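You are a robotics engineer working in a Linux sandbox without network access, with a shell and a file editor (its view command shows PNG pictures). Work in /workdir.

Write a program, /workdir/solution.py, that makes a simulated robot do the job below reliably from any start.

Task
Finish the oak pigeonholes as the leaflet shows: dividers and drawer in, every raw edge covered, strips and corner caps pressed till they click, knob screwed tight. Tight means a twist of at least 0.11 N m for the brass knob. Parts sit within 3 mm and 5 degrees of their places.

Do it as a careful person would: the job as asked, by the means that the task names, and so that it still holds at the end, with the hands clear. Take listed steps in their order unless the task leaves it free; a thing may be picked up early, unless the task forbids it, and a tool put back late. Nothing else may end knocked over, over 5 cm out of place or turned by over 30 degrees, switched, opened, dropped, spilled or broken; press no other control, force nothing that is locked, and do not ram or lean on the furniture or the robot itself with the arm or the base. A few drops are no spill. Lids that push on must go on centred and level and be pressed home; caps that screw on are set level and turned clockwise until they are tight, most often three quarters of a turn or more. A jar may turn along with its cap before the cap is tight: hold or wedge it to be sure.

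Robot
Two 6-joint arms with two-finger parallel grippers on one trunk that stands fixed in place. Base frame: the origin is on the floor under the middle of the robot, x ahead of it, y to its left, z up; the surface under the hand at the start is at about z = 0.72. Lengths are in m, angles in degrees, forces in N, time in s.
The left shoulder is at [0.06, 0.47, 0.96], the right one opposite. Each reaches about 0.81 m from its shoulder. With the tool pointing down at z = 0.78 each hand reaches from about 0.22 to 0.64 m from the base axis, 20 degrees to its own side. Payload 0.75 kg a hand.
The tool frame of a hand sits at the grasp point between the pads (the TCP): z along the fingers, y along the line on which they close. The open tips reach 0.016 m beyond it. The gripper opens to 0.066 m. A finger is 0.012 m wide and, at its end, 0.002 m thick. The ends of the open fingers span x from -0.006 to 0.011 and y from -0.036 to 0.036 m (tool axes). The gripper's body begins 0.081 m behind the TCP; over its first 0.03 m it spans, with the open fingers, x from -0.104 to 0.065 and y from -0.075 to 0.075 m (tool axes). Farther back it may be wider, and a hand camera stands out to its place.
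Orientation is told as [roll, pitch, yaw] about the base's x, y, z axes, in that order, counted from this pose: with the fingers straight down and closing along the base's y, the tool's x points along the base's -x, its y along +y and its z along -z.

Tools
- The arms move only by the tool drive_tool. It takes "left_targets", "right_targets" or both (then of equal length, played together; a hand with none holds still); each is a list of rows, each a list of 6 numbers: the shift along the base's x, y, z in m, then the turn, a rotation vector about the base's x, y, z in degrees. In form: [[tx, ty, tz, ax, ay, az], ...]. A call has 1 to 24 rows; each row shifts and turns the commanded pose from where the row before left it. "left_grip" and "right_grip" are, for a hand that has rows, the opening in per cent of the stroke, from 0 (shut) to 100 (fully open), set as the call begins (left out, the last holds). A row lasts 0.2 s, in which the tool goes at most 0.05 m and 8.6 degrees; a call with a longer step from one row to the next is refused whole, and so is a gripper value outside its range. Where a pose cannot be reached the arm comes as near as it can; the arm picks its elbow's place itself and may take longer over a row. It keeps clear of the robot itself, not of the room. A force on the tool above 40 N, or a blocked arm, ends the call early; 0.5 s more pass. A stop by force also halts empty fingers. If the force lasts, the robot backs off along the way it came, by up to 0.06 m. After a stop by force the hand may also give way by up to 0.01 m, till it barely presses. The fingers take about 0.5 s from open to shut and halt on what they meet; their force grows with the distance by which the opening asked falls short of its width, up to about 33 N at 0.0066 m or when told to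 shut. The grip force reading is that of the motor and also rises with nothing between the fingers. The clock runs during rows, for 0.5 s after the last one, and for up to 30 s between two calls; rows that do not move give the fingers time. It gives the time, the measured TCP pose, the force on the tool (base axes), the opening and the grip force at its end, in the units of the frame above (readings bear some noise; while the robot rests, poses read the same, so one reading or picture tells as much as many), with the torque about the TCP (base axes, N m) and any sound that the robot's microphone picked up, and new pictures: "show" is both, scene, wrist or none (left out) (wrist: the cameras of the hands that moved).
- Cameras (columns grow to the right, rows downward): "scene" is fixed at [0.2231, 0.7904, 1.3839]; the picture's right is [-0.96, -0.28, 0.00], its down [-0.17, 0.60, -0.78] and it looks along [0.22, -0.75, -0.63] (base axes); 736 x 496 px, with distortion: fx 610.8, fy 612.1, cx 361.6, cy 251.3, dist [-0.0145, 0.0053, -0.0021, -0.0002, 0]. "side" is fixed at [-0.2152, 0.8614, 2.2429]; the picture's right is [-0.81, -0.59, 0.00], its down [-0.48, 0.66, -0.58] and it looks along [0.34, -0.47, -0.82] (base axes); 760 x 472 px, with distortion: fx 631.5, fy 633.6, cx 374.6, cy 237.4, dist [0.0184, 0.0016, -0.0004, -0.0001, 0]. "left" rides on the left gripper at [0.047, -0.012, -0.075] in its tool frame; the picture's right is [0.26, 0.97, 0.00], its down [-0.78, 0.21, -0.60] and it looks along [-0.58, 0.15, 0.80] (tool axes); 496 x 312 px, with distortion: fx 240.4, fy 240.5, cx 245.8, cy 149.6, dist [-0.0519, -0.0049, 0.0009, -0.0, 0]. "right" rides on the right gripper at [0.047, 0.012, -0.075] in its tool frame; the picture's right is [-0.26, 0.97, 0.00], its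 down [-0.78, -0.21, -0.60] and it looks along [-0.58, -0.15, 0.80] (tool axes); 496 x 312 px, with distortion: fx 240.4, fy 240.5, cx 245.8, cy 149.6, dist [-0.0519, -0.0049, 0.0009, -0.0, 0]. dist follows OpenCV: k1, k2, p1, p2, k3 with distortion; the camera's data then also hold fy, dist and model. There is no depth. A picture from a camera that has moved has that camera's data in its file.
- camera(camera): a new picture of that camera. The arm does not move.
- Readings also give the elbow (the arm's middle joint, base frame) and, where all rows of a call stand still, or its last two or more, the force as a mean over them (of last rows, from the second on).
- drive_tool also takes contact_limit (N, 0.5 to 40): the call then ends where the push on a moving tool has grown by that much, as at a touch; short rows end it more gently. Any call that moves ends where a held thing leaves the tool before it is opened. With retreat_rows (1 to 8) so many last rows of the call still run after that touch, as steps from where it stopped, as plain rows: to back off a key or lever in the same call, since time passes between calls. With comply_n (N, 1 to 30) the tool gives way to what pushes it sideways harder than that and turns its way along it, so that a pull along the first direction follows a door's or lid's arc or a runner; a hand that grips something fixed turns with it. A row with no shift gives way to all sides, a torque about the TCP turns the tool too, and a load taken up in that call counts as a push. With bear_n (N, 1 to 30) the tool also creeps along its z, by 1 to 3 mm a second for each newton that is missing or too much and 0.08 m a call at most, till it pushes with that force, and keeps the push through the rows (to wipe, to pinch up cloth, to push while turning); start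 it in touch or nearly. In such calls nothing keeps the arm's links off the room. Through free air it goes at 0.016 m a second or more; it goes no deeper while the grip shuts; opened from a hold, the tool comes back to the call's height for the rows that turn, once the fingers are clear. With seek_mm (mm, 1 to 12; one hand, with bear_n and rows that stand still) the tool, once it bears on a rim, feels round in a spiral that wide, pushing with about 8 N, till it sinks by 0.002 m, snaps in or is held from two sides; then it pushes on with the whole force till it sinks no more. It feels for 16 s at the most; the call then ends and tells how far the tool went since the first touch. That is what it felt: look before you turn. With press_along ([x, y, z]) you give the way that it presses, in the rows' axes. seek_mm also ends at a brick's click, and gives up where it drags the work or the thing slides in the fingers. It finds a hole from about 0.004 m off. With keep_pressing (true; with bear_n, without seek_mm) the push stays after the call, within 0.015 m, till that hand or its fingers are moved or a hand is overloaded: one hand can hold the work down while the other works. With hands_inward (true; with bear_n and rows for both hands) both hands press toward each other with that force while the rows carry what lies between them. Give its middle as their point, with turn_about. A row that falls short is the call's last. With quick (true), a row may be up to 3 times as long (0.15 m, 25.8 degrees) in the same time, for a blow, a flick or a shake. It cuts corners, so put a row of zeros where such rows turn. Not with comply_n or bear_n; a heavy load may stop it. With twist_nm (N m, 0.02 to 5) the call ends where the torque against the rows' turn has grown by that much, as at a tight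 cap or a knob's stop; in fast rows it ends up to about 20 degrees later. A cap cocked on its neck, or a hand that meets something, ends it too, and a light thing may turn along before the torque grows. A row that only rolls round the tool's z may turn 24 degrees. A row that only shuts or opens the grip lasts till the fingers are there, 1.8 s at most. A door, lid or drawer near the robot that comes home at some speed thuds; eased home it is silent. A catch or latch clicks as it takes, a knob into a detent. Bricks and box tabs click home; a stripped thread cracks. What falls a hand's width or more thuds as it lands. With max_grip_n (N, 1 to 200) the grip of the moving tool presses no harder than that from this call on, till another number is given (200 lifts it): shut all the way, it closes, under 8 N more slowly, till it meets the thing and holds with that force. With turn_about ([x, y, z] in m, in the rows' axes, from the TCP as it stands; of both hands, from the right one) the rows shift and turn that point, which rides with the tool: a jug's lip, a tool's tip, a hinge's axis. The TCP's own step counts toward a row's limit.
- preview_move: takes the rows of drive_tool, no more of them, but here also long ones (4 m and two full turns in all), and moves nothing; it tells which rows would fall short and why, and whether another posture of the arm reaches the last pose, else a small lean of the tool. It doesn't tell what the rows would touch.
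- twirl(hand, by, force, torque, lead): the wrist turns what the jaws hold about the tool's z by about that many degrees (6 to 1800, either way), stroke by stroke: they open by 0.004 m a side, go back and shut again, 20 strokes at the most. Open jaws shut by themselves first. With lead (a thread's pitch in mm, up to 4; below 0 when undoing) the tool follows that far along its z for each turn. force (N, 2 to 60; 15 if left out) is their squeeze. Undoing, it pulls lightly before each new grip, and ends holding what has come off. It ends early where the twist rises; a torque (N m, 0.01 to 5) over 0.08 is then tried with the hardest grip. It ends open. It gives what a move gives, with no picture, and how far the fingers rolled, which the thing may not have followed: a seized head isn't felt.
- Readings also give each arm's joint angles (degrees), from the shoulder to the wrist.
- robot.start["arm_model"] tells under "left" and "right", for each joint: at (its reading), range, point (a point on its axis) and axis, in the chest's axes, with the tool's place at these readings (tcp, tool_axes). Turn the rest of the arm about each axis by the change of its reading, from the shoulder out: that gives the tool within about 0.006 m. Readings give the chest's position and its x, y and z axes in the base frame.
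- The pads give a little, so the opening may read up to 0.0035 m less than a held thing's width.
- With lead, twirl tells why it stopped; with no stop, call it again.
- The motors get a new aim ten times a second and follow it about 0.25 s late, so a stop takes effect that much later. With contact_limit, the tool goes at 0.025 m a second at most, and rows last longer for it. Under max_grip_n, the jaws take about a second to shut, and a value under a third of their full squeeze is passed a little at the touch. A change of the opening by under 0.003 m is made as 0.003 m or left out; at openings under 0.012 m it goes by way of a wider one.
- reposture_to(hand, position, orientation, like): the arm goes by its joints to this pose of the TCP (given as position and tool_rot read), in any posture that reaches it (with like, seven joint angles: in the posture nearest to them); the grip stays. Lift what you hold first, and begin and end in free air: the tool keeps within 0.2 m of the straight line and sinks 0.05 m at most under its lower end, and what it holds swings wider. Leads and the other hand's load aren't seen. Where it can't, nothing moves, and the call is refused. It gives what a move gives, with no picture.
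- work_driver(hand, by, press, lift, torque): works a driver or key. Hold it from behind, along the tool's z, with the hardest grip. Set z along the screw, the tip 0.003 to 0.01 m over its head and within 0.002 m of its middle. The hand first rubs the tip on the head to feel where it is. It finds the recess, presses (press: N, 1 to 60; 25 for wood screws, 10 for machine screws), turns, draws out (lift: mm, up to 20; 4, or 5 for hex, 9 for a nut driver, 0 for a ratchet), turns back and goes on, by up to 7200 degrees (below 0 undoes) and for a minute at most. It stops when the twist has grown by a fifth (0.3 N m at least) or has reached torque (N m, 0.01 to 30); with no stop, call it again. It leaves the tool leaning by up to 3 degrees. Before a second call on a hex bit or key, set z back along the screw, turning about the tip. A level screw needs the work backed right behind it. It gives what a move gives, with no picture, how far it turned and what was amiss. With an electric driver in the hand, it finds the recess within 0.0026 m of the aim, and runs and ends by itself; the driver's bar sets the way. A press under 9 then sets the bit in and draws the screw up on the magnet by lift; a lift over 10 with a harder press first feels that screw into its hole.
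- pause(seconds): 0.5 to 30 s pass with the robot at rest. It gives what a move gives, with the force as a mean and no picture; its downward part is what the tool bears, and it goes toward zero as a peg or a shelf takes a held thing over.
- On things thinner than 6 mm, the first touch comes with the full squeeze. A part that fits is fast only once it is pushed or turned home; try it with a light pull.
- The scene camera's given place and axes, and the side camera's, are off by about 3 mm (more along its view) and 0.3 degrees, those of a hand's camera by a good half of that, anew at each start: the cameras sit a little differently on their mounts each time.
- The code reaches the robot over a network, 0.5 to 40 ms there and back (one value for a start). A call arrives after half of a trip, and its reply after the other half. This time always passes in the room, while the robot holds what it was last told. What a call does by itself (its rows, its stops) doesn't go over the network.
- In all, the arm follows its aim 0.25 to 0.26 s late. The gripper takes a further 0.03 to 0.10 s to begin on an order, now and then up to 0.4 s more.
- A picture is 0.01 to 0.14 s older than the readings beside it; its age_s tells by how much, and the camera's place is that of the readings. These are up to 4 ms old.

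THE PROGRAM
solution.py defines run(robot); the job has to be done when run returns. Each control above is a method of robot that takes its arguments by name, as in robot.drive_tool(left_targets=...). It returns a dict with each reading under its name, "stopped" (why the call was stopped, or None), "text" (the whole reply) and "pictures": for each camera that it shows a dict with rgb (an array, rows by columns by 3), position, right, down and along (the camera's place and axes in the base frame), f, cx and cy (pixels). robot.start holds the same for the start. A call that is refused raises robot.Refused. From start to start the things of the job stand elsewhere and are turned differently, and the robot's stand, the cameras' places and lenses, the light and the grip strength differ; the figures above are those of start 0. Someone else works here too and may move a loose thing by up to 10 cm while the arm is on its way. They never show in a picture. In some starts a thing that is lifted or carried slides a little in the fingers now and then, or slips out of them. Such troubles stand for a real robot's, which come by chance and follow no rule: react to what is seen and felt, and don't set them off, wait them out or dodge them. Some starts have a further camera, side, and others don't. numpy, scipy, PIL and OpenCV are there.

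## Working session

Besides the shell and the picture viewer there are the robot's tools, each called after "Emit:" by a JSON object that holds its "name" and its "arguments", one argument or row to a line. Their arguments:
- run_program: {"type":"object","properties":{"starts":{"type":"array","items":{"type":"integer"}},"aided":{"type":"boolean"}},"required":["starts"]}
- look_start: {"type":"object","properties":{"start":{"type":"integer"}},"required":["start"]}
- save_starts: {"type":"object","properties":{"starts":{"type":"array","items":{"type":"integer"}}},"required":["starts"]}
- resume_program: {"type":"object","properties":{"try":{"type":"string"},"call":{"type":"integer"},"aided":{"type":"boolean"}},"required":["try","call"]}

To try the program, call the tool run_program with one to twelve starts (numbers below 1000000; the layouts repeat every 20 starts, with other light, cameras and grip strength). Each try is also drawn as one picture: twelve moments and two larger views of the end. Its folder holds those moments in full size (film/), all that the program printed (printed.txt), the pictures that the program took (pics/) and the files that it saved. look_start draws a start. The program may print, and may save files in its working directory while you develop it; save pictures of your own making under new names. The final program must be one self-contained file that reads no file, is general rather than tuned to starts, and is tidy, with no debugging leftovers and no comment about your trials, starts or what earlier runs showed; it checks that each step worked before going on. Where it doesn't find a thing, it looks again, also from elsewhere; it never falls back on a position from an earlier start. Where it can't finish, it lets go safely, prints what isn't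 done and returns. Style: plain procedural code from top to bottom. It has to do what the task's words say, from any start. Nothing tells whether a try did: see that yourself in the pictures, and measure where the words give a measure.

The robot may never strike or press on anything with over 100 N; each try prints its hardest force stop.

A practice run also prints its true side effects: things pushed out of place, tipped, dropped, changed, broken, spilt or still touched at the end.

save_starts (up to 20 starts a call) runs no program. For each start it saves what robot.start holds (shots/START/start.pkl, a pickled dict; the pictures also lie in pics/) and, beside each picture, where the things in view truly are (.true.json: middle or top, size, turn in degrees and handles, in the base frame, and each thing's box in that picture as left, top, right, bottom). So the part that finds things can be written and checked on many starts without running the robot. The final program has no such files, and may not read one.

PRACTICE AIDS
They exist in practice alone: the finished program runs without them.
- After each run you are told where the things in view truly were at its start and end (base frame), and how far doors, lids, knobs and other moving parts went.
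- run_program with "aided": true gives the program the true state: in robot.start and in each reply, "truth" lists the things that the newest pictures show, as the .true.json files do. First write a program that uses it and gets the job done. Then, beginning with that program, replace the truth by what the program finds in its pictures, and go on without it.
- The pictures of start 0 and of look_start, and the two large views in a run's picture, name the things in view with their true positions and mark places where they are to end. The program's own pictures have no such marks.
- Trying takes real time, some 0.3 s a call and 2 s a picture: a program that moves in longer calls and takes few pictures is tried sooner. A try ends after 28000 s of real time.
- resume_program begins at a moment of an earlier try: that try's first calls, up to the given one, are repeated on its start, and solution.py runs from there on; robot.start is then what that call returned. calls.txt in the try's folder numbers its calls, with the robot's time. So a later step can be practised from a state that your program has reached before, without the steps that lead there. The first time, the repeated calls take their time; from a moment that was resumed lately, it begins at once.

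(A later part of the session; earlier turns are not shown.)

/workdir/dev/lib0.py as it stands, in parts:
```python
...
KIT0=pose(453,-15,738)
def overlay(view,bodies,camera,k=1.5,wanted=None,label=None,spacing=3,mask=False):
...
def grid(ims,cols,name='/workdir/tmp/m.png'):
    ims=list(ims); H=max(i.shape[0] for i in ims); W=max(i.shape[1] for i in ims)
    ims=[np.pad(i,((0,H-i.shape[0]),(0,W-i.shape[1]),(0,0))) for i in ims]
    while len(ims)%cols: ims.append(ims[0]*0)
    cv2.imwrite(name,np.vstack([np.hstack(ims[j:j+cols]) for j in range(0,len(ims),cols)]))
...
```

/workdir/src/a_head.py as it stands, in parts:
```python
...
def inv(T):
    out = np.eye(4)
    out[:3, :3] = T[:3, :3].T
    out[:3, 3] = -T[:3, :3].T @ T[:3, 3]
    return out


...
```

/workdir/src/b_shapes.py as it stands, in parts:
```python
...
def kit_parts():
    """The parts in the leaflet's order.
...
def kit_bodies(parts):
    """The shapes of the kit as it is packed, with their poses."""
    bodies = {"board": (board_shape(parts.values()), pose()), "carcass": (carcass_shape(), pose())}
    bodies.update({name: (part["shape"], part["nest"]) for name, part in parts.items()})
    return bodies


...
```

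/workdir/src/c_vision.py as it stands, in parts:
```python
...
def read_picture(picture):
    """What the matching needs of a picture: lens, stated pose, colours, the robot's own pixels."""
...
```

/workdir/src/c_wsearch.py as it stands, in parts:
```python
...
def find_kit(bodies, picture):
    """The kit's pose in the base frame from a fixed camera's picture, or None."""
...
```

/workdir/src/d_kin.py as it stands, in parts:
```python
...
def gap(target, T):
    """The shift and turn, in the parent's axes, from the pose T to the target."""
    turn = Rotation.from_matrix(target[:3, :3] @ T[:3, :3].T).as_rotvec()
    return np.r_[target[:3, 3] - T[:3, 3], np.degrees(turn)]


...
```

```bash
cd /workdir && cat src/d_kin.py src/e_track.py src/f_move.py
```

```text
# ---------------------------------------------------------------- the arms' joints

JOINTS = [0, 1, 3, 4, 5, 6]
SOFTNESS = np.array([1.0, 0.28, 0.27, 1.8, 1.05, 5.3])
SAG = np.array([0.0, 0.15, 0.12, 0.35, 0.35, 0.35])
FRICTION = np.array([0.28, 0.0, 0.38, 0.11, 0.12, 0.25])
LOAD_FRICTION = np.array([0.0, 0.62, 0.0, 0.0, 0.0, 0.0])
DOWN = np.diag([-1.0, 1.0, -1.0, 1.0])


def arm_geometry(start, hand):
    model = start["arm_model"][hand]
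    chest = np.array(start["chest position"])
    tool = np.eye(4)
    tool[:3, :3] = Rotation.from_matrix(np.array(model["tool_axes"]).T).as_matrix()
    tool[:3, 3] = (model["tcp"] + chest) * 1000
    axes = np.array(model["axis"])[JOINTS]
    return {"at": np.array(model["at"])[JOINTS], "range": np.array(model["range"])[JOINTS], "tool": tool,
            "points": (np.array(model["point"])[JOINTS] + chest) * 1000,
            "axes": axes / np.linalg.norm(axes, axis=1, keepdims=True)}


def forward(geometry, joints):
    """The tool's pose, its motion (mm, degrees; base axes) per degree of each joint, and the joints' places."""
    turns = Rotation.from_rotvec(geometry["axes"] * np.radians(joints - geometry["at"])[:, None]).as_matrix()
    T, axes, points = np.eye(4), [], []
    for turn, axis, point in zip(turns, geometry["axes"], geometry["points"]):
        axes.append(T[:3, :3] @ axis)
        points.append(apply(T, point))
        link = np.eye(4)
        link[:3, :3], link[:3, 3] = turn, point - turn @ point
        T = T @ link
    T, axes, points = T @ geometry["tool"], np.array(axes), np.array(points)
    return T, np.r_[np.radians(np.cross(axes, T[:3, 3] - points)).T, axes.T], points


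def gap(target, T):
    """The shift and turn, in the parent's axes, from the pose T to the target."""
    turn = Rotation.from_matrix(target[:3, :3] @ T[:3, :3].T).as_rotvec()
    return np.r_[target[:3, 3] - T[:3, 3], np.degrees(turn)]


def inverse(geometry, target, joints):
    """Joint angles for a pose, and by how much they miss it."""
    joints = np.array(joints, float)
    for _ in range(60):
        T, J, _ = forward(geometry, joints)
        miss = gap(target, T)
        if np.abs(miss).max() < 1e-3:
            break
        step = np.linalg.solve(J.T @ J + 1e-4 * np.eye(6), J.T @ miss)
        joints += step / max(1.0, np.abs(step).max() / 12)
        joints[2] = max(joints[2], 14.0)
    return joints, np.abs(miss).max()


def read_tool(reply, hand):
    return pose(*np.array(reply[hand + "_position"]) * 1000, *reply[hand + "_tool_rot"][::-1]) @ DOWN



def droop(geometry, joints):
    """By how many degrees the arm's own weight holds each joint behind its aim."""
    T, J, points = forward(geometry, joints)
    torque = np.zeros(6)
    for carriers, mass, centre in ((2, 0.8, (points[1] + points[2]) / 2), (4, 0.7, (points[2] + points[4]) / 2),
                                   (6, 1.0, apply(T, (-20, 10, -120)))):
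        lever = np.cross(centre - points[:carriers], (0, 0, 9.81e-3 * mass))
        torque[:carriers] += np.sum(lever * J[3:, :carriers].T, 1)
    return SAG * torque


def aim_for(geometry, joints, slack, load=0.0):
    """The command under which the joints come to these angles, moving in the directions of the slack."""
    sag = droop(geometry, joints)
    return forward(geometry, joints + sag + (FRICTION + LOAD_FRICTION * np.abs(sag)) * slack + load)[0]


# ---------------------------------------------------------------- where the hands really are

BASE, OFFSETS, MOUNT, LOCAL = (slice(i, i + 6) for i in range(0, 24, 6))
LOCAL_SPREAD = spread(0.6, 0.6, 0.6, 0.14, 0.14, 0.14)
FINGER_HULLS = [np.array([(-1.5, 0, 16), (8.3, 0, 16), (8.3, 2, 16), (-1.5, 2, 16), (-28, 7, -60), (-28, 30, -60),
                          (22, 6, -50), (22, 30, -50)], float),
                np.array([(x, y, z) for x, z in ((20, -44), (31, -52), (31, -66), (0, -66)) for y in (7, 30)], float)]
FINGER_LINES = np.array([[(-2.64, 0.22, 12), (-19.39, 4.78, -35)], [(9.03, 3.45, 12), (18.52, 23.6, -35)]])
TIP = np.array([3.4, 0.0, 15.8])


def new_arm(start, hand):
    """An arm's readings, and the errors that lie between them and its true pose in the kit's frame."""
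    geometry, tool = arm_geometry(start, hand), read_tool(start, hand)
    joints = inverse(geometry, tool, np.array(start[hand + "_joint angles"])[JOINTS])[0]
    cov = spread(4, 4, 4, 0.4, 0.4, 0.4, 0.5, 0.7, 0.9, 2, 2, 1.5, 1.2, 1.2, 1.8, 0.2, 0.2, 0.2, 0, 0, 0, 0, 0, 0)
    cov[LOCAL, LOCAL] = LOCAL_SPREAD
    return {"hand": hand, "geometry": geometry, "joints": joints, "width": start[hand + "_grip_width"] * 1000,
            "base": pose(), "offsets": np.zeros(6), "local": np.zeros(6), "cov": cov,
            "mount": inv(tool) @ read_picture(start["pictures"][hand])["stated"],
            "aim": forward(geometry, joints + droop(geometry, joints))[0], "slack": np.zeros(6),
            "target": None, "force": np.zeros(3), "held": None, "grasp": pose()}


def tool_pose(arm):
    return arm["base"] @ forward(arm["geometry"], arm["joints"] + arm["offsets"])[0] @ from_step(arm["local"])


def joints_for(arm, target, near):
    """The joint readings at which the tool truly has this pose, and by how much they miss it."""
    wanted = inv(arm["base"]) @ target @ inv(from_step(arm["local"]))
    joints, miss = inverse(arm["geometry"], wanted, near + arm["offsets"])
    return joints - arm["offsets"], miss


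def take_readings(cell, reply):
    """Follows both arms to their new readings; what was learnt for one spot fades as a hand leaves it."""
    cell["reply"] = reply
    for hand, arm in cell["arms"].items():
        tool = read_tool(reply, hand)
        moved = gap(tool, forward(arm["geometry"], arm["joints"])[0])
        kept = np.exp(-np.linalg.norm(moved[:3]) / 250 - np.linalg.norm(moved[3:]) / 60 - 0.01)
        arm["joints"] = inverse(arm["geometry"], tool, np.array(reply[hand + "_joint angles"])[JOINTS])[0]
        arm["width"] = reply[hand + "_grip_width"] * 1000
        arm["local"] *= kept
        arm["cov"][LOCAL] *= kept
        arm["cov"][:, LOCAL] *= kept
        arm["cov"][LOCAL, LOCAL] += (1 - kept ** 2) * LOCAL_SPREAD
        if arm["held"]:
            place_body(cell, arm["held"], tool_pose(arm) @ arm["grasp"])


def place_body(cell, name, T):
    cell["bodies"][name] = (cell["bodies"][name][0], T)


def camera_errors(arm):
    """How each of the arm's errors moves its camera, as a step in the camera's frame."""
    T, J, _ = forward(arm["geometry"], arm["joints"] + arm["offsets"])
    from_tool = step_map(inv(arm["mount"]))
    in_tool = np.r_[T[:3, :3].T @ J[:3], T[:3, :3].T @ J[3:]]
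    return np.c_[step_map(inv(tool_pose(arm) @ arm["mount"])), from_tool @ in_tool, np.eye(6), from_tool]


def correct_arm(arm, H, step, info):
    """Spreads a measured step over the arm's errors (a Kalman update)."""
    cov, prior = arm["cov"], H @ arm["cov"] @ H.T
    info = np.linalg.solve(np.eye(6) + info @ spread(0.15, 0.15, 0.15, 0.05, 0.05, 0.05), info)
    change = cov @ H.T @ np.linalg.solve(prior, step)
    cov -= cov @ H.T @ np.linalg.solve(np.eye(6) + info @ prior, info) @ H @ cov
    arm["cov"] = (cov + cov.T) / 2
    arm["base"] = from_step(change[BASE]) @ arm["base"]
    arm["offsets"] += change[OFFSETS]
    arm["mount"] = arm["mount"] @ from_step(change[MOUNT])
    arm["local"] += change[LOCAL]


def finger_points(arm, points, side):
    """Points of one finger in the camera's frame."""
    return apply(inv(arm["mount"]), (points + (0, arm["width"] / 2, 0)) * (1, side, 1))


def hand_view(arm, picture):
    """A hand camera's picture with its own fingers masked."""
    view = read_picture(picture)
    fingers = np.zeros(view["robot"].shape, np.uint8)
    for side in (-1, 1):
        for hull in FINGER_HULLS:
            mixes = np.linspace(hull[:, None], hull[None], 5).reshape(-1, 3)
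            pixels = project(view, finger_points(arm, mixes, side))
            cv2.fillConvexPoly(fingers, cv2.convexHull(np.round(pixels).astype(np.int32)), 1)
    view["robot"] = np.maximum(view["robot"], cv2.dilate(fingers, np.ones((3, 3), np.uint8)))
    return view


def calibrate_mount(arm, picture):
    """Finds how the camera sits on the hand from the outline of the fingers."""
    view = read_picture(picture)
    view["robot"][:] = 0
    for reach, tries in ((14, 60), (4, 0)):
        points, normals = [], []
        for side in (-1, 1):
            middle = project(view, finger_points(arm, FINGER_LINES.mean((0, 1)), side))
            for ends in FINGER_LINES:
                line = finger_points(arm, np.linspace(*ends, 30), side)
                pixels = project(view, line)
                normal = np.gradient(pixels, axis=0)[:, ::-1] * (1, -1)
                normal *= np.sign(normal[15] @ (pixels[15] - middle)) / np.hypot(*normal.T)[:, None]
                points.append(line)
                normals.append(normal)
        points = np.concatenate(points)
        edges = {"point": points, "pixel": project(view, points), "normal": np.concatenate(normals),
                 "before": np.full(len(points), ROBOT), "after": np.full(len(points), TABLE)}
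        offsets, scores, _ = edge_candidates(view, edges, reach, 3)
        step, info = solve_edges(-edge_jacobian(view, edges, pose()), offsets, scores, np.zeros(6),
                                 arm["cov"][MOUNT, MOUNT], tries)
        arm["mount"] = arm["mount"] @ from_step(step)
    correct_arm(arm, np.eye(24)[MOUNT], np.zeros(6), info / 4)


def locate_hand(cell, arm, view, wanted):
    """Corrects the arm's pose from a picture of things whose poses are known; tells whether they fitted."""
    H = camera_errors(arm)
    camera = tool_pose(arm) @ arm["mount"]
    step, info, share, count = match(view, cell["bodies"], camera, wanted, camera, H @ arm["cov"] @ H.T, "camera")
    good = share > 0.5 and count > 30
    if good:
        correct_arm(arm, H, step, info)
        if arm["held"]:
            place_body(cell, arm["held"], tool_pose(arm) @ arm["grasp"])
    NOTE("hand", arm["hand"], step, round(share, 2), count)
    return good


# ---------------------------------------------------------------- moving

def shifted(T, step):
    """The pose after a shift and a turn about its own origin, both in the parent's axes."""
    out = from_step(np.asarray(step, float))
    out[:3, :3] = out[:3, :3] @ T[:3, :3]
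    out[:3, 3] += T[:3, 3]
    return out


def between(start, end, stride, turn):
    """Poses along the straight way, at most a stride (mm) and a turn (degrees) apart."""
    way = gap(end, start)
    count = max(1, int(np.ceil(max(np.linalg.norm(way[:3]) / stride, np.linalg.norm(way[3:]) / turn))))
    return [shifted(start, way * (i + 1) / count) for i in range(count)]


def send(cell, arm, aims, **options):
    """Commands these poses (base frame) row by row; gives the reply."""
    rows, last = [], arm["aim"]
    for aim in aims:
        for T in between(last, aim, 49, 8.5):
            rows.append((gap(T, last) * (1e-3, 1e-3, 1e-3, 1, 1, 1)).tolist())
            last = T
    if "grip" in options:
        options[arm["hand"] + "_grip"] = float(np.clip(options.pop("grip") / 0.66, 0, 100))
    for first in range(0, len(rows), 24):
        reply = cell["robot"].drive_tool(**{arm["hand"] + "_targets": rows[first:first + 24]}, **options)
        take_readings(cell, reply)
        if reply["stopped"]:
            break
    arm["aim"] = last
    if reply["stopped"] or "bear_n" in options:
        arm["slack"] = np.zeros(6)
        rest_aim(arm, 1.0)
    return reply


def rest_aim(arm, trust):
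    """Draws the remembered aim toward the one that explains where the free arm has come to rest."""
    arm["aim"] = shifted(arm["aim"], trust * gap(aim_for(arm["geometry"], arm["joints"], arm["slack"]), arm["aim"]))


def joint_path(arm, targets, stride, turn, start=None):
    """Joint readings along straight lines through the targets, and the number of each one's target."""
    T = tool_pose(arm) if start is None else start
    path, legs = [joints_for(arm, T, arm["joints"])[0]], [0]
    low, high = arm["geometry"]["range"].T
    for leg, target in enumerate(targets):
        steps = between(T, target, stride, turn)
        for i, T in enumerate(steps):
            joints, miss = joints_for(arm, T, path[-1])
            if miss > 0.1 or joints[2] < 22 or np.any(joints < low + 2) or np.any(joints > high - 2):
                raise Trouble(f"the {arm['hand']} arm can't reach {np.round(target[:3, 3])}")
            path.append(joints)
            legs.append(leg + (i + 1) / len(steps))
    return path, legs


def follow(cell, arm, path, forces, point, **options):
    """Leads the joints along a path in spite of droop and friction, while a point of the tool pushes with forces."""
    aims, last = [], path[0]
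    for joints, force in zip(path[1:], forces[1:]):
        T, J, _ = forward(arm["geometry"], joints)
        force = force @ arm["base"][:3, :3]
        load = SOFTNESS * (np.degrees(force @ J[:3]) + np.cross(T[:3, :3] @ point, force) @ J[3:]) / 1000
        turning = np.abs(joints + load - last) > 0.06
        arm["slack"] = np.where(turning, np.sign(joints + load - last), arm["slack"])
        last = np.where(turning, joints + load, last)
        aims.append(aim_for(arm["geometry"], joints, arm["slack"], load))
    return send(cell, arm, aims + aims[-1:], **options)


def move(cell, arm, *targets, stride=35.0, turn=7.0, **options):
    """Takes the tool through free air by these true poses of the kit's frame."""
    path, _ = joint_path(arm, targets, stride, turn)
    reply = follow(cell, arm, path, np.zeros((len(path), 3)), TIP, **options)
    if not reply["stopped"]:
        rest_aim(arm, 0.6)
    arm["target"], arm["force"] = None, np.zeros(3)
    NOTE("move", arm["hand"], gap(tool_pose(arm), targets[-1]), reply["stopped"])
    return reply


def bear(cell, arm, *steps, point=TIP, stride=2.5, turn=1.0, **options):
    """Works in touch with things: each step is a pose to go toward and a force (N) to push with there."""
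    targets, forces = zip(*steps)
    path, legs = joint_path(arm, targets, stride, turn, arm["target"])
    forces = np.array([arm["force"], *forces], float)
    forces = np.array([np.interp(legs, np.arange(len(forces)), column) for column in forces.T]).T
    arm["target"], arm["force"] = targets[-1], forces[-1]
    return follow(cell, arm, path, forces, point, **options)


def set_grip(cell, arm, width, **options):
    return send(cell, arm, [arm["aim"]], grip=width, **options)


def picture_from(cell, arm):
    reply = send(cell, arm, [arm["aim"]], show="wrist")
    return hand_view(arm, reply["pictures"][arm["hand"]])


def tool_at(point, yaw, lean=0.0):
    """The tool's pose with its fingertips at this point; a positive lean points them along the yaw's direction."""
    return pose(*point, yaw, -lean) @ DOWN @ pose(*-TIP)
```

```bash
cd /workdir && for f in dev/common.py dev/harness.py dev/lib0.py dev/mk.py dev/view.py tmp/e4.py tmp/e6.py tmp/e7.py tmp/e8.py tmp/i.py tmp/reach.py; do echo "### $f"; cat $f; done; ls runs runs/015_start5 | head -60
```

```text
### dev/common.py
def START(robot):
    parts=kit_parts()
    cell={'robot':Proxy(robot),'reply':robot.start,'parts':parts,'bodies':kit_bodies(parts),'arms':{h:new_arm(robot.start,h) for h in('left','right')}}
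    for h,a in cell['arms'].items():
        a['base']=inv(pose(453,-15,738)); calibrate_mount(a,robot.start['pictures'][h])
    return cell
def LOOK(cell,arm,tag=''):
    v=picture_from(cell,arm)
    locate_hand(cell,arm,v,[n for n in cell['bodies'] if n not in(cell['arms']['left']['held'],cell['arms']['right']['held'],'knob','drawer')])
    if arm['held']:
        T=tool_pose(arm); F=T@pose(*TIP)
        step,info,share,count=match(v,cell['bodies'],T@arm['mount'],[arm['held']],F,spread(1,.7,1,1.5,2,1),'bodies')
        print('   in hand',step,round(share,2),count,np.sqrt(np.diag(np.linalg.inv(info+np.linalg.inv(spread(1,.7,1,1.5,2,1))))))
        if share>.4:
            arm['grasp']=pose(*TIP)@from_step(step)@inv(pose(*TIP))@arm['grasp']; place_body(cell,arm['held'],T@arm['grasp'])
    SNAP(cell,tag)
    return v
def PICK(cell,arm,name,depth,yaw=0,lean=0,along=0,gap_=14,up=None):
    P=cell['bodies'][name][1]; part=cell['parts'][name]
    G=P@tool_at((along,0,-depth),yaw,lean); top=G[2,3]
    move(cell,arm,shifted(G,[0,0,200-top,0,0,0]),grip=part['size'][1]+gap_)
    move(cell,arm,shifted(G,[0,0,depth+35,0,0,0])); LOOK(cell,arm)
    move(cell,arm,shifted(G,[0,0,depth+8,0,0,0]),stride=15)
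    move(cell,arm,G,stride=8); LOOK(cell,arm)
    r=set_grip(cell,arm,0); print('grip',arm['width'],r[arm['hand']+'_grasp_force'],gap(tool_pose(arm),G))
    g=inv(tool_pose(arm))@P; print('grasp',to_step(g)); g[1,3]=0
    arm['held']=name; arm['grasp']=g; LOOK(cell,arm)
    move(cell,arm,shifted(tool_pose(arm),[0,0,25,0,0,0]),stride=8); LOOK(cell,arm)
    move(cell,arm,shifted(G,[0,0,(up or 200)-top,0,0,0])); LOOK(cell,arm)
    return G
### dev/harness.py
# dev-only: logging proxy, checkpoints
import pickle,time,copy,os
np.set_printoptions(precision=2,suppress=True,linewidth=190)
DEV={'n':0,'looks':[],'cell':None,'t0':time.time(),'verbose':True}
def NOTE(*a): print('  ',DEV['n'],*a)
class Proxy:
    def __init__(s,robot): s._r=robot; s.start=robot.start; s.Refused=robot.Refused
    def __getattr__(s,name):
        f=getattr(s._r,name)
        def call(**k):
            r=f(**k); DEV['n']+=1
            ex=[l for l in r['text'].split('\n') if not l.startswith(('left_','right_','chest','clock','left joints','right joints'))]
            if ex and name!='camera': print('  *',DEV['n'],name,ex)
            DEV['last']=r
            with open('replies.pkl','ab') as o: pickle.dump((DEV['n'],name,k,r),o)
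            return r
        return call
def slim(cell):
    return copy.deepcopy({k:v for k,v in cell.items() if k not in('robot','reply','bodies','parts')})|{'poses':{n:b[1].copy() for n,b in cell['bodies'].items()}}
def SNAP(cell,tag=''):
    with open('states.pkl','ab') as o: pickle.dump((DEV['n'],tag,slim(cell)),o)
def CHECK(cell,tag):
    SNAP(cell,'CHECK '+tag); print('== CHECK',tag,'call',DEV['n'],'clock',cell['reply']['clock'],'real',round(time.time()-DEV['t0']))
def stream(path):
    with open(path,'rb') as f:
        while True:
            try: yield pickle.load(f)
            except EOFError: return
def fatten(s):
    parts=kit_parts(); B=kit_bodies(parts); cell=copy.deepcopy(s); poses=cell.pop('poses')
    cell['parts']=parts; cell['bodies']={n:(B[n][0],poses[n]) for n in poses}
    return cell
def RESUME(robot,run,call):
    import glob
    d=sorted(glob.glob(f'/workdir/runs/{run}*'))[0]
    s=[s for n,t,s in stream(d+'/states.pkl') if n==call][-1]
    cell=fatten(s); cell['robot']=Proxy(robot); cell['reply']=robot.start; DEV['n']=call
    return cell
### dev/lib0.py
import glob
_cnt={'rec':None,'play':None}
def COUNT(length):
    if _cnt['play'] is not None: return next(_cnt['play'])
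    c=int(length/1.5)+1
    if _cnt['rec'] is not None: _cnt['rec'].append(c)
    return c
for _f in sorted(glob.glob('/workdir/src/*.py')): exec(compile(open(_f).read(),_f,'exec'))
np.set_printoptions(precision=2,suppress=True,linewidth=170)
KIT0=pose(453,-15,738)
def overlay(view,bodies,camera,k=1.5,wanted=None,label=None,spacing=3,mask=False):
    e=outline(view,bodies,camera,wanted or list(bodies),spacing)
    rgb=view['rgb'].astype(np.uint8)[...,::-1].copy()
    if mask: rgb[view['robot']>0,0]=120
    im=cv2.resize(rgb,None,fx=k,fy=k,interpolation=cv2.INTER_CUBIC)
    if len(e['id']):
        off,sc,hid=edge_candidates(view,e,4,2)
        ok=((np.abs(off)<1)&(sc>.3)).any(1)
        for p,o,h in zip(e['pixel'],ok,hid):
            q=np.round((p+.5)*k-.5).astype(int)
            if not h: im[q[1]:q[1]+(2 if k>1.2 else 1),q[0]:q[0]+(2 if k>1.2 else 1)]=(0,255,0) if o else (255,0,255)
    if label: cv2.putText(im,label,(5,20),0,.6,(0,0,255),2)
    return im
def grid(ims,cols,name='/workdir/tmp/m.png'):
    ims=list(ims); H=max(i.shape[0] for i in ims); W=max(i.shape[1] for i in ims)
    ims=[np.pad(i,((0,H-i.shape[0]),(0,W-i.shape[1]),(0,0))) for i in ims]
    while len(ims)%cols: ims.append(ims[0]*0)
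    cv2.imwrite(name,np.vstack([np.hstack(ims[j:j+cols]) for j in range(0,len(ims),cols)]))
exec(open('/workdir/dev/harness.py').read())
def rundir(run): return sorted(glob.glob(f'/workdir/runs/{run}*'))[0]
def replies(run): return {n:(name,k,r) for n,name,k,r in stream(rundir(run)+'/replies.pkl')}
def states(run): return {n:s for n,t,s in stream(rundir(run)+'/states.pkl')}
### dev/mk.py
import sys,glob
src=''.join(open(f).read() for f in sorted(glob.glob('/workdir/src/*.py')))
src=src.replace('COUNT(length)','int(length / 1.5) + 1')
open('/workdir/solution.py','w').write(src+'\n\n'+open('/workdir/dev/harness.py').read()+'\n\n'+open(sys.argv[1]).read())
### dev/view.py
import sys; sys.path.insert(0,'/workdir/dev')
from lib0 import *
run=sys.argv[1]; k=float(sys.argv[2]); cols=int(sys.argv[3]); Rp=replies(run); S=states(run); ims=[]
args=sys.argv[4:]
crop=None
if args and args[0].startswith('crop='): crop=[int(x) for x in args.pop(0)[5:].split(',')]
ids=[]
for a in args:
    raw=a.endswith('r'); a=a.rstrip('r')
    if '-' in a:
        lo,hi=map(int,a.split('-')); ids+=[(n,raw) for n in sorted(Rp) if lo<=n<=hi and Rp[n][2]['pictures']]
    else: ids.append((int(a),raw))
for n,raw in ids:
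    for h,p in Rp[n][2]['pictures'].items():
        if raw or n not in S or h not in('left','right'):
            im=cv2.resize(p['rgb'][...,::-1],None,fx=k,fy=k,interpolation=cv2.INTER_CUBIC)
        else:
            c=fatten(S[n]); a=c['arms'][h]
            im=overlay(hand_view(a,p),c['bodies'],tool_pose(a)@a['mount'],k)
        if crop: im=im[int(crop[1]*k):int(crop[3]*k),int(crop[0]*k):int(crop[2]*k)].copy()
        cv2.putText(im,f'{n}{h[0]}',(5,20),0,.6,(0,0,255),2); ims.append(im)
grid(ims,cols)
### tmp/e4.py
exec(open('/workdir/dev/common.py').read())
def run(robot):
    cell=RESUME(robot,'009',23); L,R=cell['arms']['left'],cell['arms']['right']
    for a in(L,R): a['force']=np.zeros(3); a['target']=None
    move(cell,R,tool_at((-130,-150,150),50,15)); LOOK(cell,R)
    name='left upright'; H=cell['parts'][name]['home']
    rng=np.random.default_rng(1)
    for k in range(6):
        ex,ey=rng.uniform(-.5,.5,2) if k else (0,0)
        sx,sy=[(1,1),(-1,1)][k%2]
        corner=np.array([sx*96.4,sy*8,0])
        def at(x,y,z,roll=0,pitch=0): return H@pose(sx*x+ex,sy*y+ey,z)@pose(*corner)@pose(0,0,0,0,sx*pitch,-sy*roll)@pose(*-corner)@pose(z=84)@inv(L['grasp'])
        def rep(t):
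            P=inv(H)@cell['bodies'][name][1]@pose(z=-84)
            print('>>',t,'lead',apply(P,corner)-corner,'trail',apply(P,corner*[-1,1,1])-corner*[-1,1,1],to_step(P)[3:],cell['reply']['clock'])
        pt=apply(L['grasp'],(0,0,-84))
        print('--- trial',k,sx,sy,ex,ey)
        r=14
        move(cell,L,at(-1,-3,20,r,2)); LOOK(cell,L); LOOK(cell,R)
        move(cell,L,at(-1,-3,6,r,2),stride=5); rep('hover')
        bear(cell,L,(at(-1,-3,-3,r,2),(0,0,0)),point=pt); rep('down')
        bear(cell,L,(at(1.5,-3,-3,r,2),(sx*.4,0,0)),point=pt,stride=1); rep('end')
        bear(cell,L,(at(1.5,-3,-3.5,r,0),(sx*.4,0,-.5)),point=pt,turn=.5); rep('trail')
        bear(cell,L,(at(.5,1,-4,r,0),(0,sy*.6,-.5)),point=pt,stride=1); rep('side')
        bear(cell,L,(at(0,1,-5,0,0),(0,sy*.6,-1)),point=pt); rep('level')
        LOOK(cell,R)
        bear(cell,L,(at(0,0,20),(0,0,0)),point=pt,stride=5); rep('out')
    CHECK(cell,'end')
### tmp/e6.py
exec(open('/workdir/dev/common.py').read())
def enter(cell,A,name,seat,foot,travel,sx,sy,r,p,ex=0,ey=0):
    corner=np.array([sx*foot[0],sy*foot[1],-foot[2]])
    def at(x,y,z,roll=0,pitch=0): return seat@pose(sx*x+ex,sy*y+ey,z+travel)@pose(*corner)@pose(0,0,0,0,sx*pitch,-sy*roll)@pose(*-corner)@inv(A['grasp'])
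    def rep(t):
        P=inv(seat@pose(z=travel))@cell['bodies'][name][1]
        print('>>',t,'lead',apply(P,corner)-corner,'trail',apply(P,corner*[-1,1,1])-corner*[-1,1,1],to_step(P)[3:],cell['reply']['clock'])
    def F(x,y,z): return seat[:3,:3]@(sx*x,sy*y,z)
    pt=apply(A['grasp'],(0,0,-foot[2])); b=-1.3 if p else 0
    move(cell,A,at(b,-1.5,20,r,p)); LOOK(cell,A)
    move(cell,A,at(b,-1.5,6,r,p),stride=5); rep('hover')
    bear(cell,A,(at(b,-1.5,-1.5,r,p),F(0,0,-1)),point=pt); rep('down')
    if p:
        bear(cell,A,(at(1,-1.5,-1.5,r,p),F(.5,0,-1)),point=pt,stride=1); rep('end')
        bear(cell,A,(at(1,-1.5,-2,r,0),F(.5,0,-1.5)),point=pt,turn=.5); rep('trail')
    bear(cell,A,(at(0,1,-2.5,r,0),F(0,.8,-1.5)),point=pt,stride=1); rep('side')
    bear(cell,A,(at(0,.5,-4.5,0,0),F(0,.6,-1.5)),point=pt,turn=1.3); rep('level')
    return at,rep,pt
def run(robot):
    cell=START(robot); L,R=cell['arms']['left'],cell['arms']['right']
    move(cell,R,tool_at((-80,-260,200),0)); LOOK(cell,R)
    move(cell,L,tool_at((-80,300,200),0)); LOOK(cell,L)
    rng=np.random.default_rng(1)
    for A,O,name,depth,yaw,lean,foot,travel,p,ways,obs in(
        (L,R,'near left cap',7,0,10,(0,3,18),8,0,[(1,1),(1,-1),(1,1)],tool_at((-150,40,120),70,30)),
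        (R,L,'right wall strip',5,0,10,(81.5,2,14),6,2.5,[(1,-1),(-1,-1),(1,1)],tool_at((-130,-40,130),-70,30))):
        move(cell,O,tool_at((-80,260*(1 if O is L else -1),200),0))
        PICK(cell,A,name,depth,yaw,lean,up=160)
        H=cell['parts'][name]['home']
        for k,(sx,sy) in enumerate(ways):
            print('--- trial',name,k)
            at,rep,pt=enter(cell,A,name,H,foot,travel,sx,sy,20,p,*(rng.uniform(-.5,.5,2) if k else (0,0)))
            if k==0: move(cell,O,obs)
            LOOK(cell,O)
            if k==0: move(cell,O,shifted(obs,[-20,60*(1 if O is L else -1),20,0,0,0]))
            if k<2: bear(cell,A,(at(0,0,20),(0,0,0)),point=pt,stride=5); rep('out')
        CHECK(cell,'entered '+name)
        for f in(3,6,9,12,16,20,25):
            r=bear(cell,A,(at(0,0,-travel),(0,0,-f)),point=pt); rep(f'press {f} {r[A["hand"]+"_force"]}')
        bear(cell,A,(at(0,0,-travel),(0,0,0)),point=pt); rep('relax'); LOOK(cell,O)
        set_grip(cell,A,30); A['held']=None; place_body(cell,name,H)
        move(cell,A,shifted(tool_pose(A),[0,0,50,0,0,0])); LOOK(cell,A)
    CHECK(cell,'end')
    move(cell,R,tool_at((-80,-260,200),0))
    for p,yaw,lean in(((-115,205,60),0,0),((-130,215,30),0,25),((-115,240,35),-90,35)):
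        move(cell,L,tool_at((p[0],p[1],150),yaw,lean),grip=66); move(cell,L,tool_at(p,yaw,lean)); LOOK(cell,L)
### tmp/e7.py
exec(open('/workdir/dev/common.py').read())
def run(robot):
    cell=START(robot); L,R=cell['arms']['left'],cell['arms']['right']
    move(cell,R,tool_at((-80,-260,200),0)); LOOK(cell,R)
    move(cell,L,tool_at((-80,300,200),0)); LOOK(cell,L)
    name='knob'; P=cell['bodies'][name][1]; G=P@tool_at((0,0,-8),0,0)
    move(cell,L,shifted(G,[0,0,150,0,0,0]),grip=44); move(cell,L,shifted(G,[0,0,40,0,0,0])); LOOK(cell,L)
    move(cell,L,shifted(G,[0,0,15,0,0,0]),stride=12); move(cell,L,G,stride=6)
    r=set_grip(cell,L,0); print('grip',L['width'])
    g=inv(tool_pose(L))@P; print('grasp',to_step(g)); g[1,3]=0; L['held']=name; L['grasp']=g
    move(cell,L,shifted(G,[0,0,25,0,0,0]),stride=8); move(cell,L,shifted(G,[0,0,150,0,0,0]))
    move(cell,L,tool_at((-130,70,170),0,0))
    move(cell,R,tool_at((-130,-60,130),90,45)); LOOK(cell,R)
    move(cell,R,tool_at((-130,-20,150),90,55)); LOOK(cell,R)
    move(cell,R,tool_at((-80,-260,200),0))
    D=cell['bodies']['drawer'][1]
    move(cell,L,D@tool_at((-15,0,60),0,0)); v=picture_from(cell,L)
    locate_hand(cell,L,v,[n for n in cell['bodies'] if n not in('knob','drawer')])
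    step,info,share,count=match(v,cell['bodies'],tool_pose(L)@L['mount'],['drawer'],D,spread(3,3,.3,.1,.1,3),'bodies'); print('drawer',step,share,count)
    D=D@from_step(step); place_body(cell,'drawer',D); SNAP(cell)
    CHECK(cell,'over drawer')
    def at(x,y,z): return D@pose(x,y,z+21.5)@inv(L['grasp'])
    def rep(t): print('>>',t,to_step(inv(D@pose(z=21.5))@cell['bodies'][name][1]),cell['reply']['left_force'],cell['reply']['left_ft_torque'],cell['reply']['clock'])
    move(cell,L,at(0,0,22),stride=12); rep('hover')
    for z in(14,10,6,3,0):
        bear(cell,L,(at(0,0,z),(0,0,0))); rep(f'z {z}')
    LOOK(cell,L)
    CHECK(cell,'down')
### tmp/e8.py
exec(open('/workdir/dev/common.py').read())
def run(robot):
    cell=RESUME(robot,'015_start5',27); L,R=cell['arms']['left'],cell['arms']['right']
    name='knob'; D=cell['bodies']['drawer'][1]
    def rep(t): print('>>',t,to_step(inv(D@pose(z=21.5))@tool_pose(L)@L['grasp']),L['width'],cell['reply']['left_force'],cell['reply']['left_ft_torque'],cell['reply']['clock'])
    bear(cell,L,(D@pose(0,0,6+21.5)@inv(L['grasp']),(0,0,0))); rep('relax')
    set_grip(cell,L,40); L['held']=None; rep('open')
    K=D@pose(z=27.5); place_body(cell,name,K)
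    G=K@pose(0,0,-8,0)@DOWN@pose(-1,0,-15.8)
    move(cell,L,shifted(G,[0,0,30,0,0,0]),stride=10); LOOK(cell,L)
    move(cell,L,G,stride=6); L['grasp']=inv(G)@K; rep('regrip')
    for i in range(6):
        r=cell['robot'].twirl(hand='left',by=360,force=20,torque=0.15,lead=1.0); take_readings(cell,r); rep('twirl')
        print([k for k in r if not k.startswith(('left','right','chest'))],r['stopped'])
        v=hand_view(L,cell['robot'].camera(camera='left')['pictures']['left']); SNAP(cell)
### tmp/i.py
import sys; sys.path.insert(0,'/workdir/dev')
from lib0 import *
import lib0
B=kit_bodies(kit_parts()); log=[]
lib0.NOTE=lambda *a: log.append((round(a[2],2),int(a[3])))
for s in range(20):
    st=pickle.load(open(f'shots/{s}/start.pkl','rb'))
    for c in('scene','side'):
        if c not in st['pictures']: continue
        log.clear(); t=time.time(); k=find_kit(B,st['pictures'][c])
        print(s,c,None if k is None else gap(k,KIT0),round(time.time()-t,1),log[:6])
### tmp/reach.py
import sys; sys.path.insert(0,'/workdir/dev')
from lib0 import *
st=pickle.load(open('shots/3/start.pkl','rb'))
parts=kit_parts()
def wrist(h,T):
    G=arm_geometry(st,h); T0,_,pts=forward(G,G['at'])
    S=np.array([60,470*(1 if h=='left' else -1),960.])
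    return np.linalg.norm(apply(KIT0@T,[0,0,-200])-S)
G=arm_geometry(st,'left')
for e in(16.5,25,30,35,40,45,50):
    T=forward(G,np.array([0,30,e,0,60,0]))[0]; print(e,round(wrist('left',inv(KIT0)@T),1),end='; ')
print()
for n,p in parts.items():
    depth={'divider':30,'cap':8,'strip':6,'drawer':20,'knob':10}[p['kind']]
    rise={'divider':84+15,'cap':25,'strip':25,'drawer':105,'knob':25}[p['kind']]
    for h in('left','right'):
        out=[]
        for what,P,r in(('nest',p['nest'],100),('home',p['home'],rise)):
            best=[]
            for yaw in((0,180,90,-90) if p['kind'] in('cap','knob') and what=='home' else (0,180) if what=='home' else (0,)):
                ds=[max(wrist(h,shifted(P@tool_at((0,0,-depth),yaw,l),[0,0,z,0,0,0])) for z in(0,r)) for l in(0,10,20,30,40)]
                best.append((min(ds),yaw,ds))
            _,yaw,ds=min(best); out.append(f"{what} yaw{yaw:4d} "+' '.join(f'{d:4.0f}' for d in ds))
            if what=='home': ok=min(ds)<615
        if ok: print(f'{n:22s}{h:6s}',' | '.join(out))
runs:
002_start0
003_start3
004_start3
005_start3
006_start3
007_start3
008_start3
009_start3
010_start3
011_start3
012_start3
013_start3
014_start3
015_start3
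015_start4
015_start5
016_start5

runs/015_start5:
calls.txt
film
film.png
pics
printed.txt
replies.pkl
solution.py
states.pkl
```

View /workdir/start0/pics/000_scene.png

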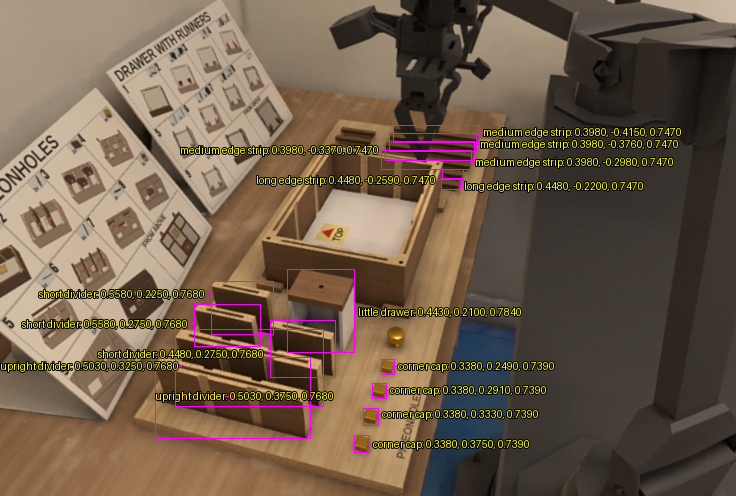

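```bash
cd /workdir && cat > tmp/i.py <<'E'
import sys; sys.path.insert(0,'/workdir/dev')
from lib0 import *
import lib0
B=kit_bodies(kit_parts()); log=[]
lib0.NOTE=lambda *a: log.append((np.round(a[1][[0,1,5]]).tolist(),round(a[2],2),int(a[3])))
ims=[]
for s,c in((1,'scene'),(1,'side'),(12,'side'),(14,'scene')):
    st=pickle.load(open(f'shots/{s}/start.pkl','rb'))
    log.clear(); t=time.time(); k=find_kit(B,st['pictures'][c])
    print(s,c,None if k is None else gap(k,KIT0),round(time.time()-t,1),log[:9])
    v=read_picture(st['pictures'][c]); ims.append(overlay(v,B,inv(KIT0)@v['stated'],1.0))
grid(ims,2)
print(st['arm_model']['left']); print(st['arm_model']['right']['axis'])
E
python3 tmp/i.py; grep -n -i "drawer" runs/002_start0/*.txt | head
```

```text
1 scene None 3.3 [([458.0, 238.0, 76.0], np.float64(0.12), 170), ([461.0, 233.0, -101.0], np.float64(0.13), 175), ([449.0, 237.0, 80.0], np.float64(0.14), 192), ([459.0, 236.0, -100.0], np.float64(0.14), 189), ([456.0, 255.0, 66.0], np.float64(0.09), 125), ([453.0, 249.0, -114.0], np.float64(0.1), 125)]
1 side None 2.6 [([464.0, 213.0, 67.0], np.float64(0.13), 90), ([463.0, 215.0, -113.0], np.float64(0.12), 79), ([465.0, 236.0, 80.0], np.float64(0.13), 88), ([468.0, 238.0, -99.0], np.float64(0.13), 89), ([460.0, 230.0, 81.0], np.float64(0.15), 99), ([463.0, 233.0, -102.0], np.float64(0.14), 92)]
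12 side None 2.2 [([460.0, 225.0, 82.0], np.float64(0.16), 42), ([463.0, 226.0, -98.0], np.float64(0.14), 55), ([468.0, 248.0, 69.0], np.float64(0.14), 35), ([467.0, 248.0, -110.0], np.float64(0.13), 48), ([458.0, 242.0, 74.0], np.float64(0.15), 41), ([467.0, 239.0, -108.0], np.float64(0.14), 51)]
14 scene None 3.5 [([428.0, 230.0, 89.0], np.float64(0.19), 242), ([450.0, 229.0, -91.0], np.float64(0.18), 266), ([452.0, 228.0, 89.0], np.float64(0.2), 266), ([452.0, 228.0, -90.0], np.float64(0.18), 252), ([445.0, 233.0, 89.0], np.float64(0.18), 245), ([436.0, 226.0, -91.0], np.float64(0.19), 266)]
{'at': [33.65, 8.75, 0.0, 88.5, -0.02, 83.97, 33.4], 'range': [[-175.0, 175.0], [-104.0, 70.0], [0.0, 0.0], [2.0, 178.0], [-175.0, 175.0], [-105.0, 126.0], [-175.0, 175.0]], 'point': [[0.06, 0.47, -0.048], [0.06, 0.47, 0.0], [0.06, 0.47, 0.0], [0.147, 0.4121, 0.2875], [0.3121, 0.3022, 0.2622], [0.3947, 0.2472, 0.2496], [0.3929, 0.2485, 0.1449]], 'axis': [[0.0, 0.0, -1.0], [0.554, 0.8325, 0.0], [0.0, 0.0, 0.0], [0.554, 0.8325, 0.0], [-0.8258, 0.5496, 0.1262], [0.5541, 0.8325, 0.0004], [0.0175, -0.0121, 0.9998]], 'slides': [False, False, False, False, False, False, False], 'tcp': [0.3913, 0.2496, 0.0499], 'tool_axes': [[-0.9999, 0.0035, 0.0168], [0.0037, 0.9999, 0.012], [-0.0167, 0.0121, -0.9998]]}
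[[0.0, 0.0, 1.0], [-0.8731, 0.4875, 0.0], [0.0, 0.0, 0.0], [-0.8731, 0.4875, 0.0], [0.4849, 0.8684, 0.1037], [-0.8732, 0.4874, 0.0013], [-0.0119, -0.0186, -0.9998]]
runs/002_start0/printed.txt:4:[{'name': 'upright divider', 'centre': [0.503, 0.375, 0.768], 'size': [0.016, 0.193, 0.084], 'yaw': -90.0, 'tilt': 0, 'foot_top_z': [0.726, 0.81]}, {'name': 'upright divider', 'centre': [0.503, 0.325, 0.768], 'size': [0.016, 0.193, 0.084], 'yaw': -90.0, 'tilt': 0, 'foot_top_z': [0.726, 0.81]}, {'name': 'short divider', 'centre': [0.558, 0.275, 0.768], 'size': [0.084, 0.012, 0.084], 'yaw': 0.0, 'tilt': 0, 'foot_top_z': [0.726, 0.81]}, {'name': 'short divider', 'centre': [0.448, 0.275, 0.768], 'size': [0.084, 0.012, 0.084], 'yaw': 0.0, 'tilt': 0, 'foot_top_z': [0.726, 0.81]}, {'name': 'short divider', 'centre': [0.558, 0.225, 0.768], 'size': [0.084, 0.012, 0.084], 'yaw': 0.0, 'tilt': 0, 'foot_top_z': [0.726, 0.81]}, {'name': 'little drawer', 'centre': [0.443, 0.21, 0.784], 'size': [0.077, 0.054, 0.092], 'yaw': 0.0, 'tilt': 0, 'foot_top_z': [0.738, 0.83]}, {'name': 'corner cap', 'centre': [0.338, 0.375, 0.739], 'size': [0.016, 0.016, 0.018], 'yaw': -90.0, 'tilt': 0, 'foot_top_z': [0.73, 0.748]}, {'name': 'corner cap', 'centre': [0.338, 0.333, 0.739], 'size': [0.016, 0.016, 0.018], 'yaw': -90.0, 'tilt': 0, 'foot_top_z': [0.73, 0.748]}, {'name': 'corner cap', 'centre': [0.338, 0.291, 0.739], 'size': [0.016, 0.016, 0.018], 'yaw': -90.0, 'tilt': 0, 'foot_top_z': [0.73, 0.748]}, {'name': 'corner cap', 'centre': [0.338, 0.249, 0.739], 'size': [0.016, 0.016, 0.018], 'yaw': -90.0, 'tilt': 0, 'foot_top_z': [0.73, 0.748]}, {'name': 'long edge strip', 'centre': [0.448, -0.22, 0.747], 'size': [0.268, 0.016, 0.014], 'yaw': 0.0, 'tilt': 0, 'foot_top_z': [0.74, 0.754]}, {'name': 'medium edge strip',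 'centre': [0.398, -0.298, 0.747], 'size': [0.016, 0.187, 0.014], 'yaw': -90.0, 'tilt': 0, 'foot_top_z': [0.74, 0.754]}, {'name': 'medium edge strip', 'centre': [0.398, -0.376, 0.747], 'size': [0.016, 0.187, 0.014], 'yaw': -90.0, 'tilt': 0, 'foot_top_z': [0.74, 0.754]}, {'name': 'long edge strip', 'centre': [0.448, -0.259, 0.747], 'size': [0.268, 0.016, 0.014], 'yaw': 0.0, 'tilt': 0, 'foot_top_z': [0.74, 0.754]}, {'name': 'medium edge strip', 'centre': [0.398, -0.337, 0.747], 'size': [0.016, 0.187, 0.014], 'yaw': -90.0, 'tilt': 0, 'foot_top_z': [0.74, 0.754]}, {'name': 'medium edge strip', 'centre': [0.398, -0.415, 0.747], 'size': [0.016, 0.187, 0.014], 'yaw': -90.0, 'tilt': 0, 'foot_top_z': [0.74, 0.754]}]
```

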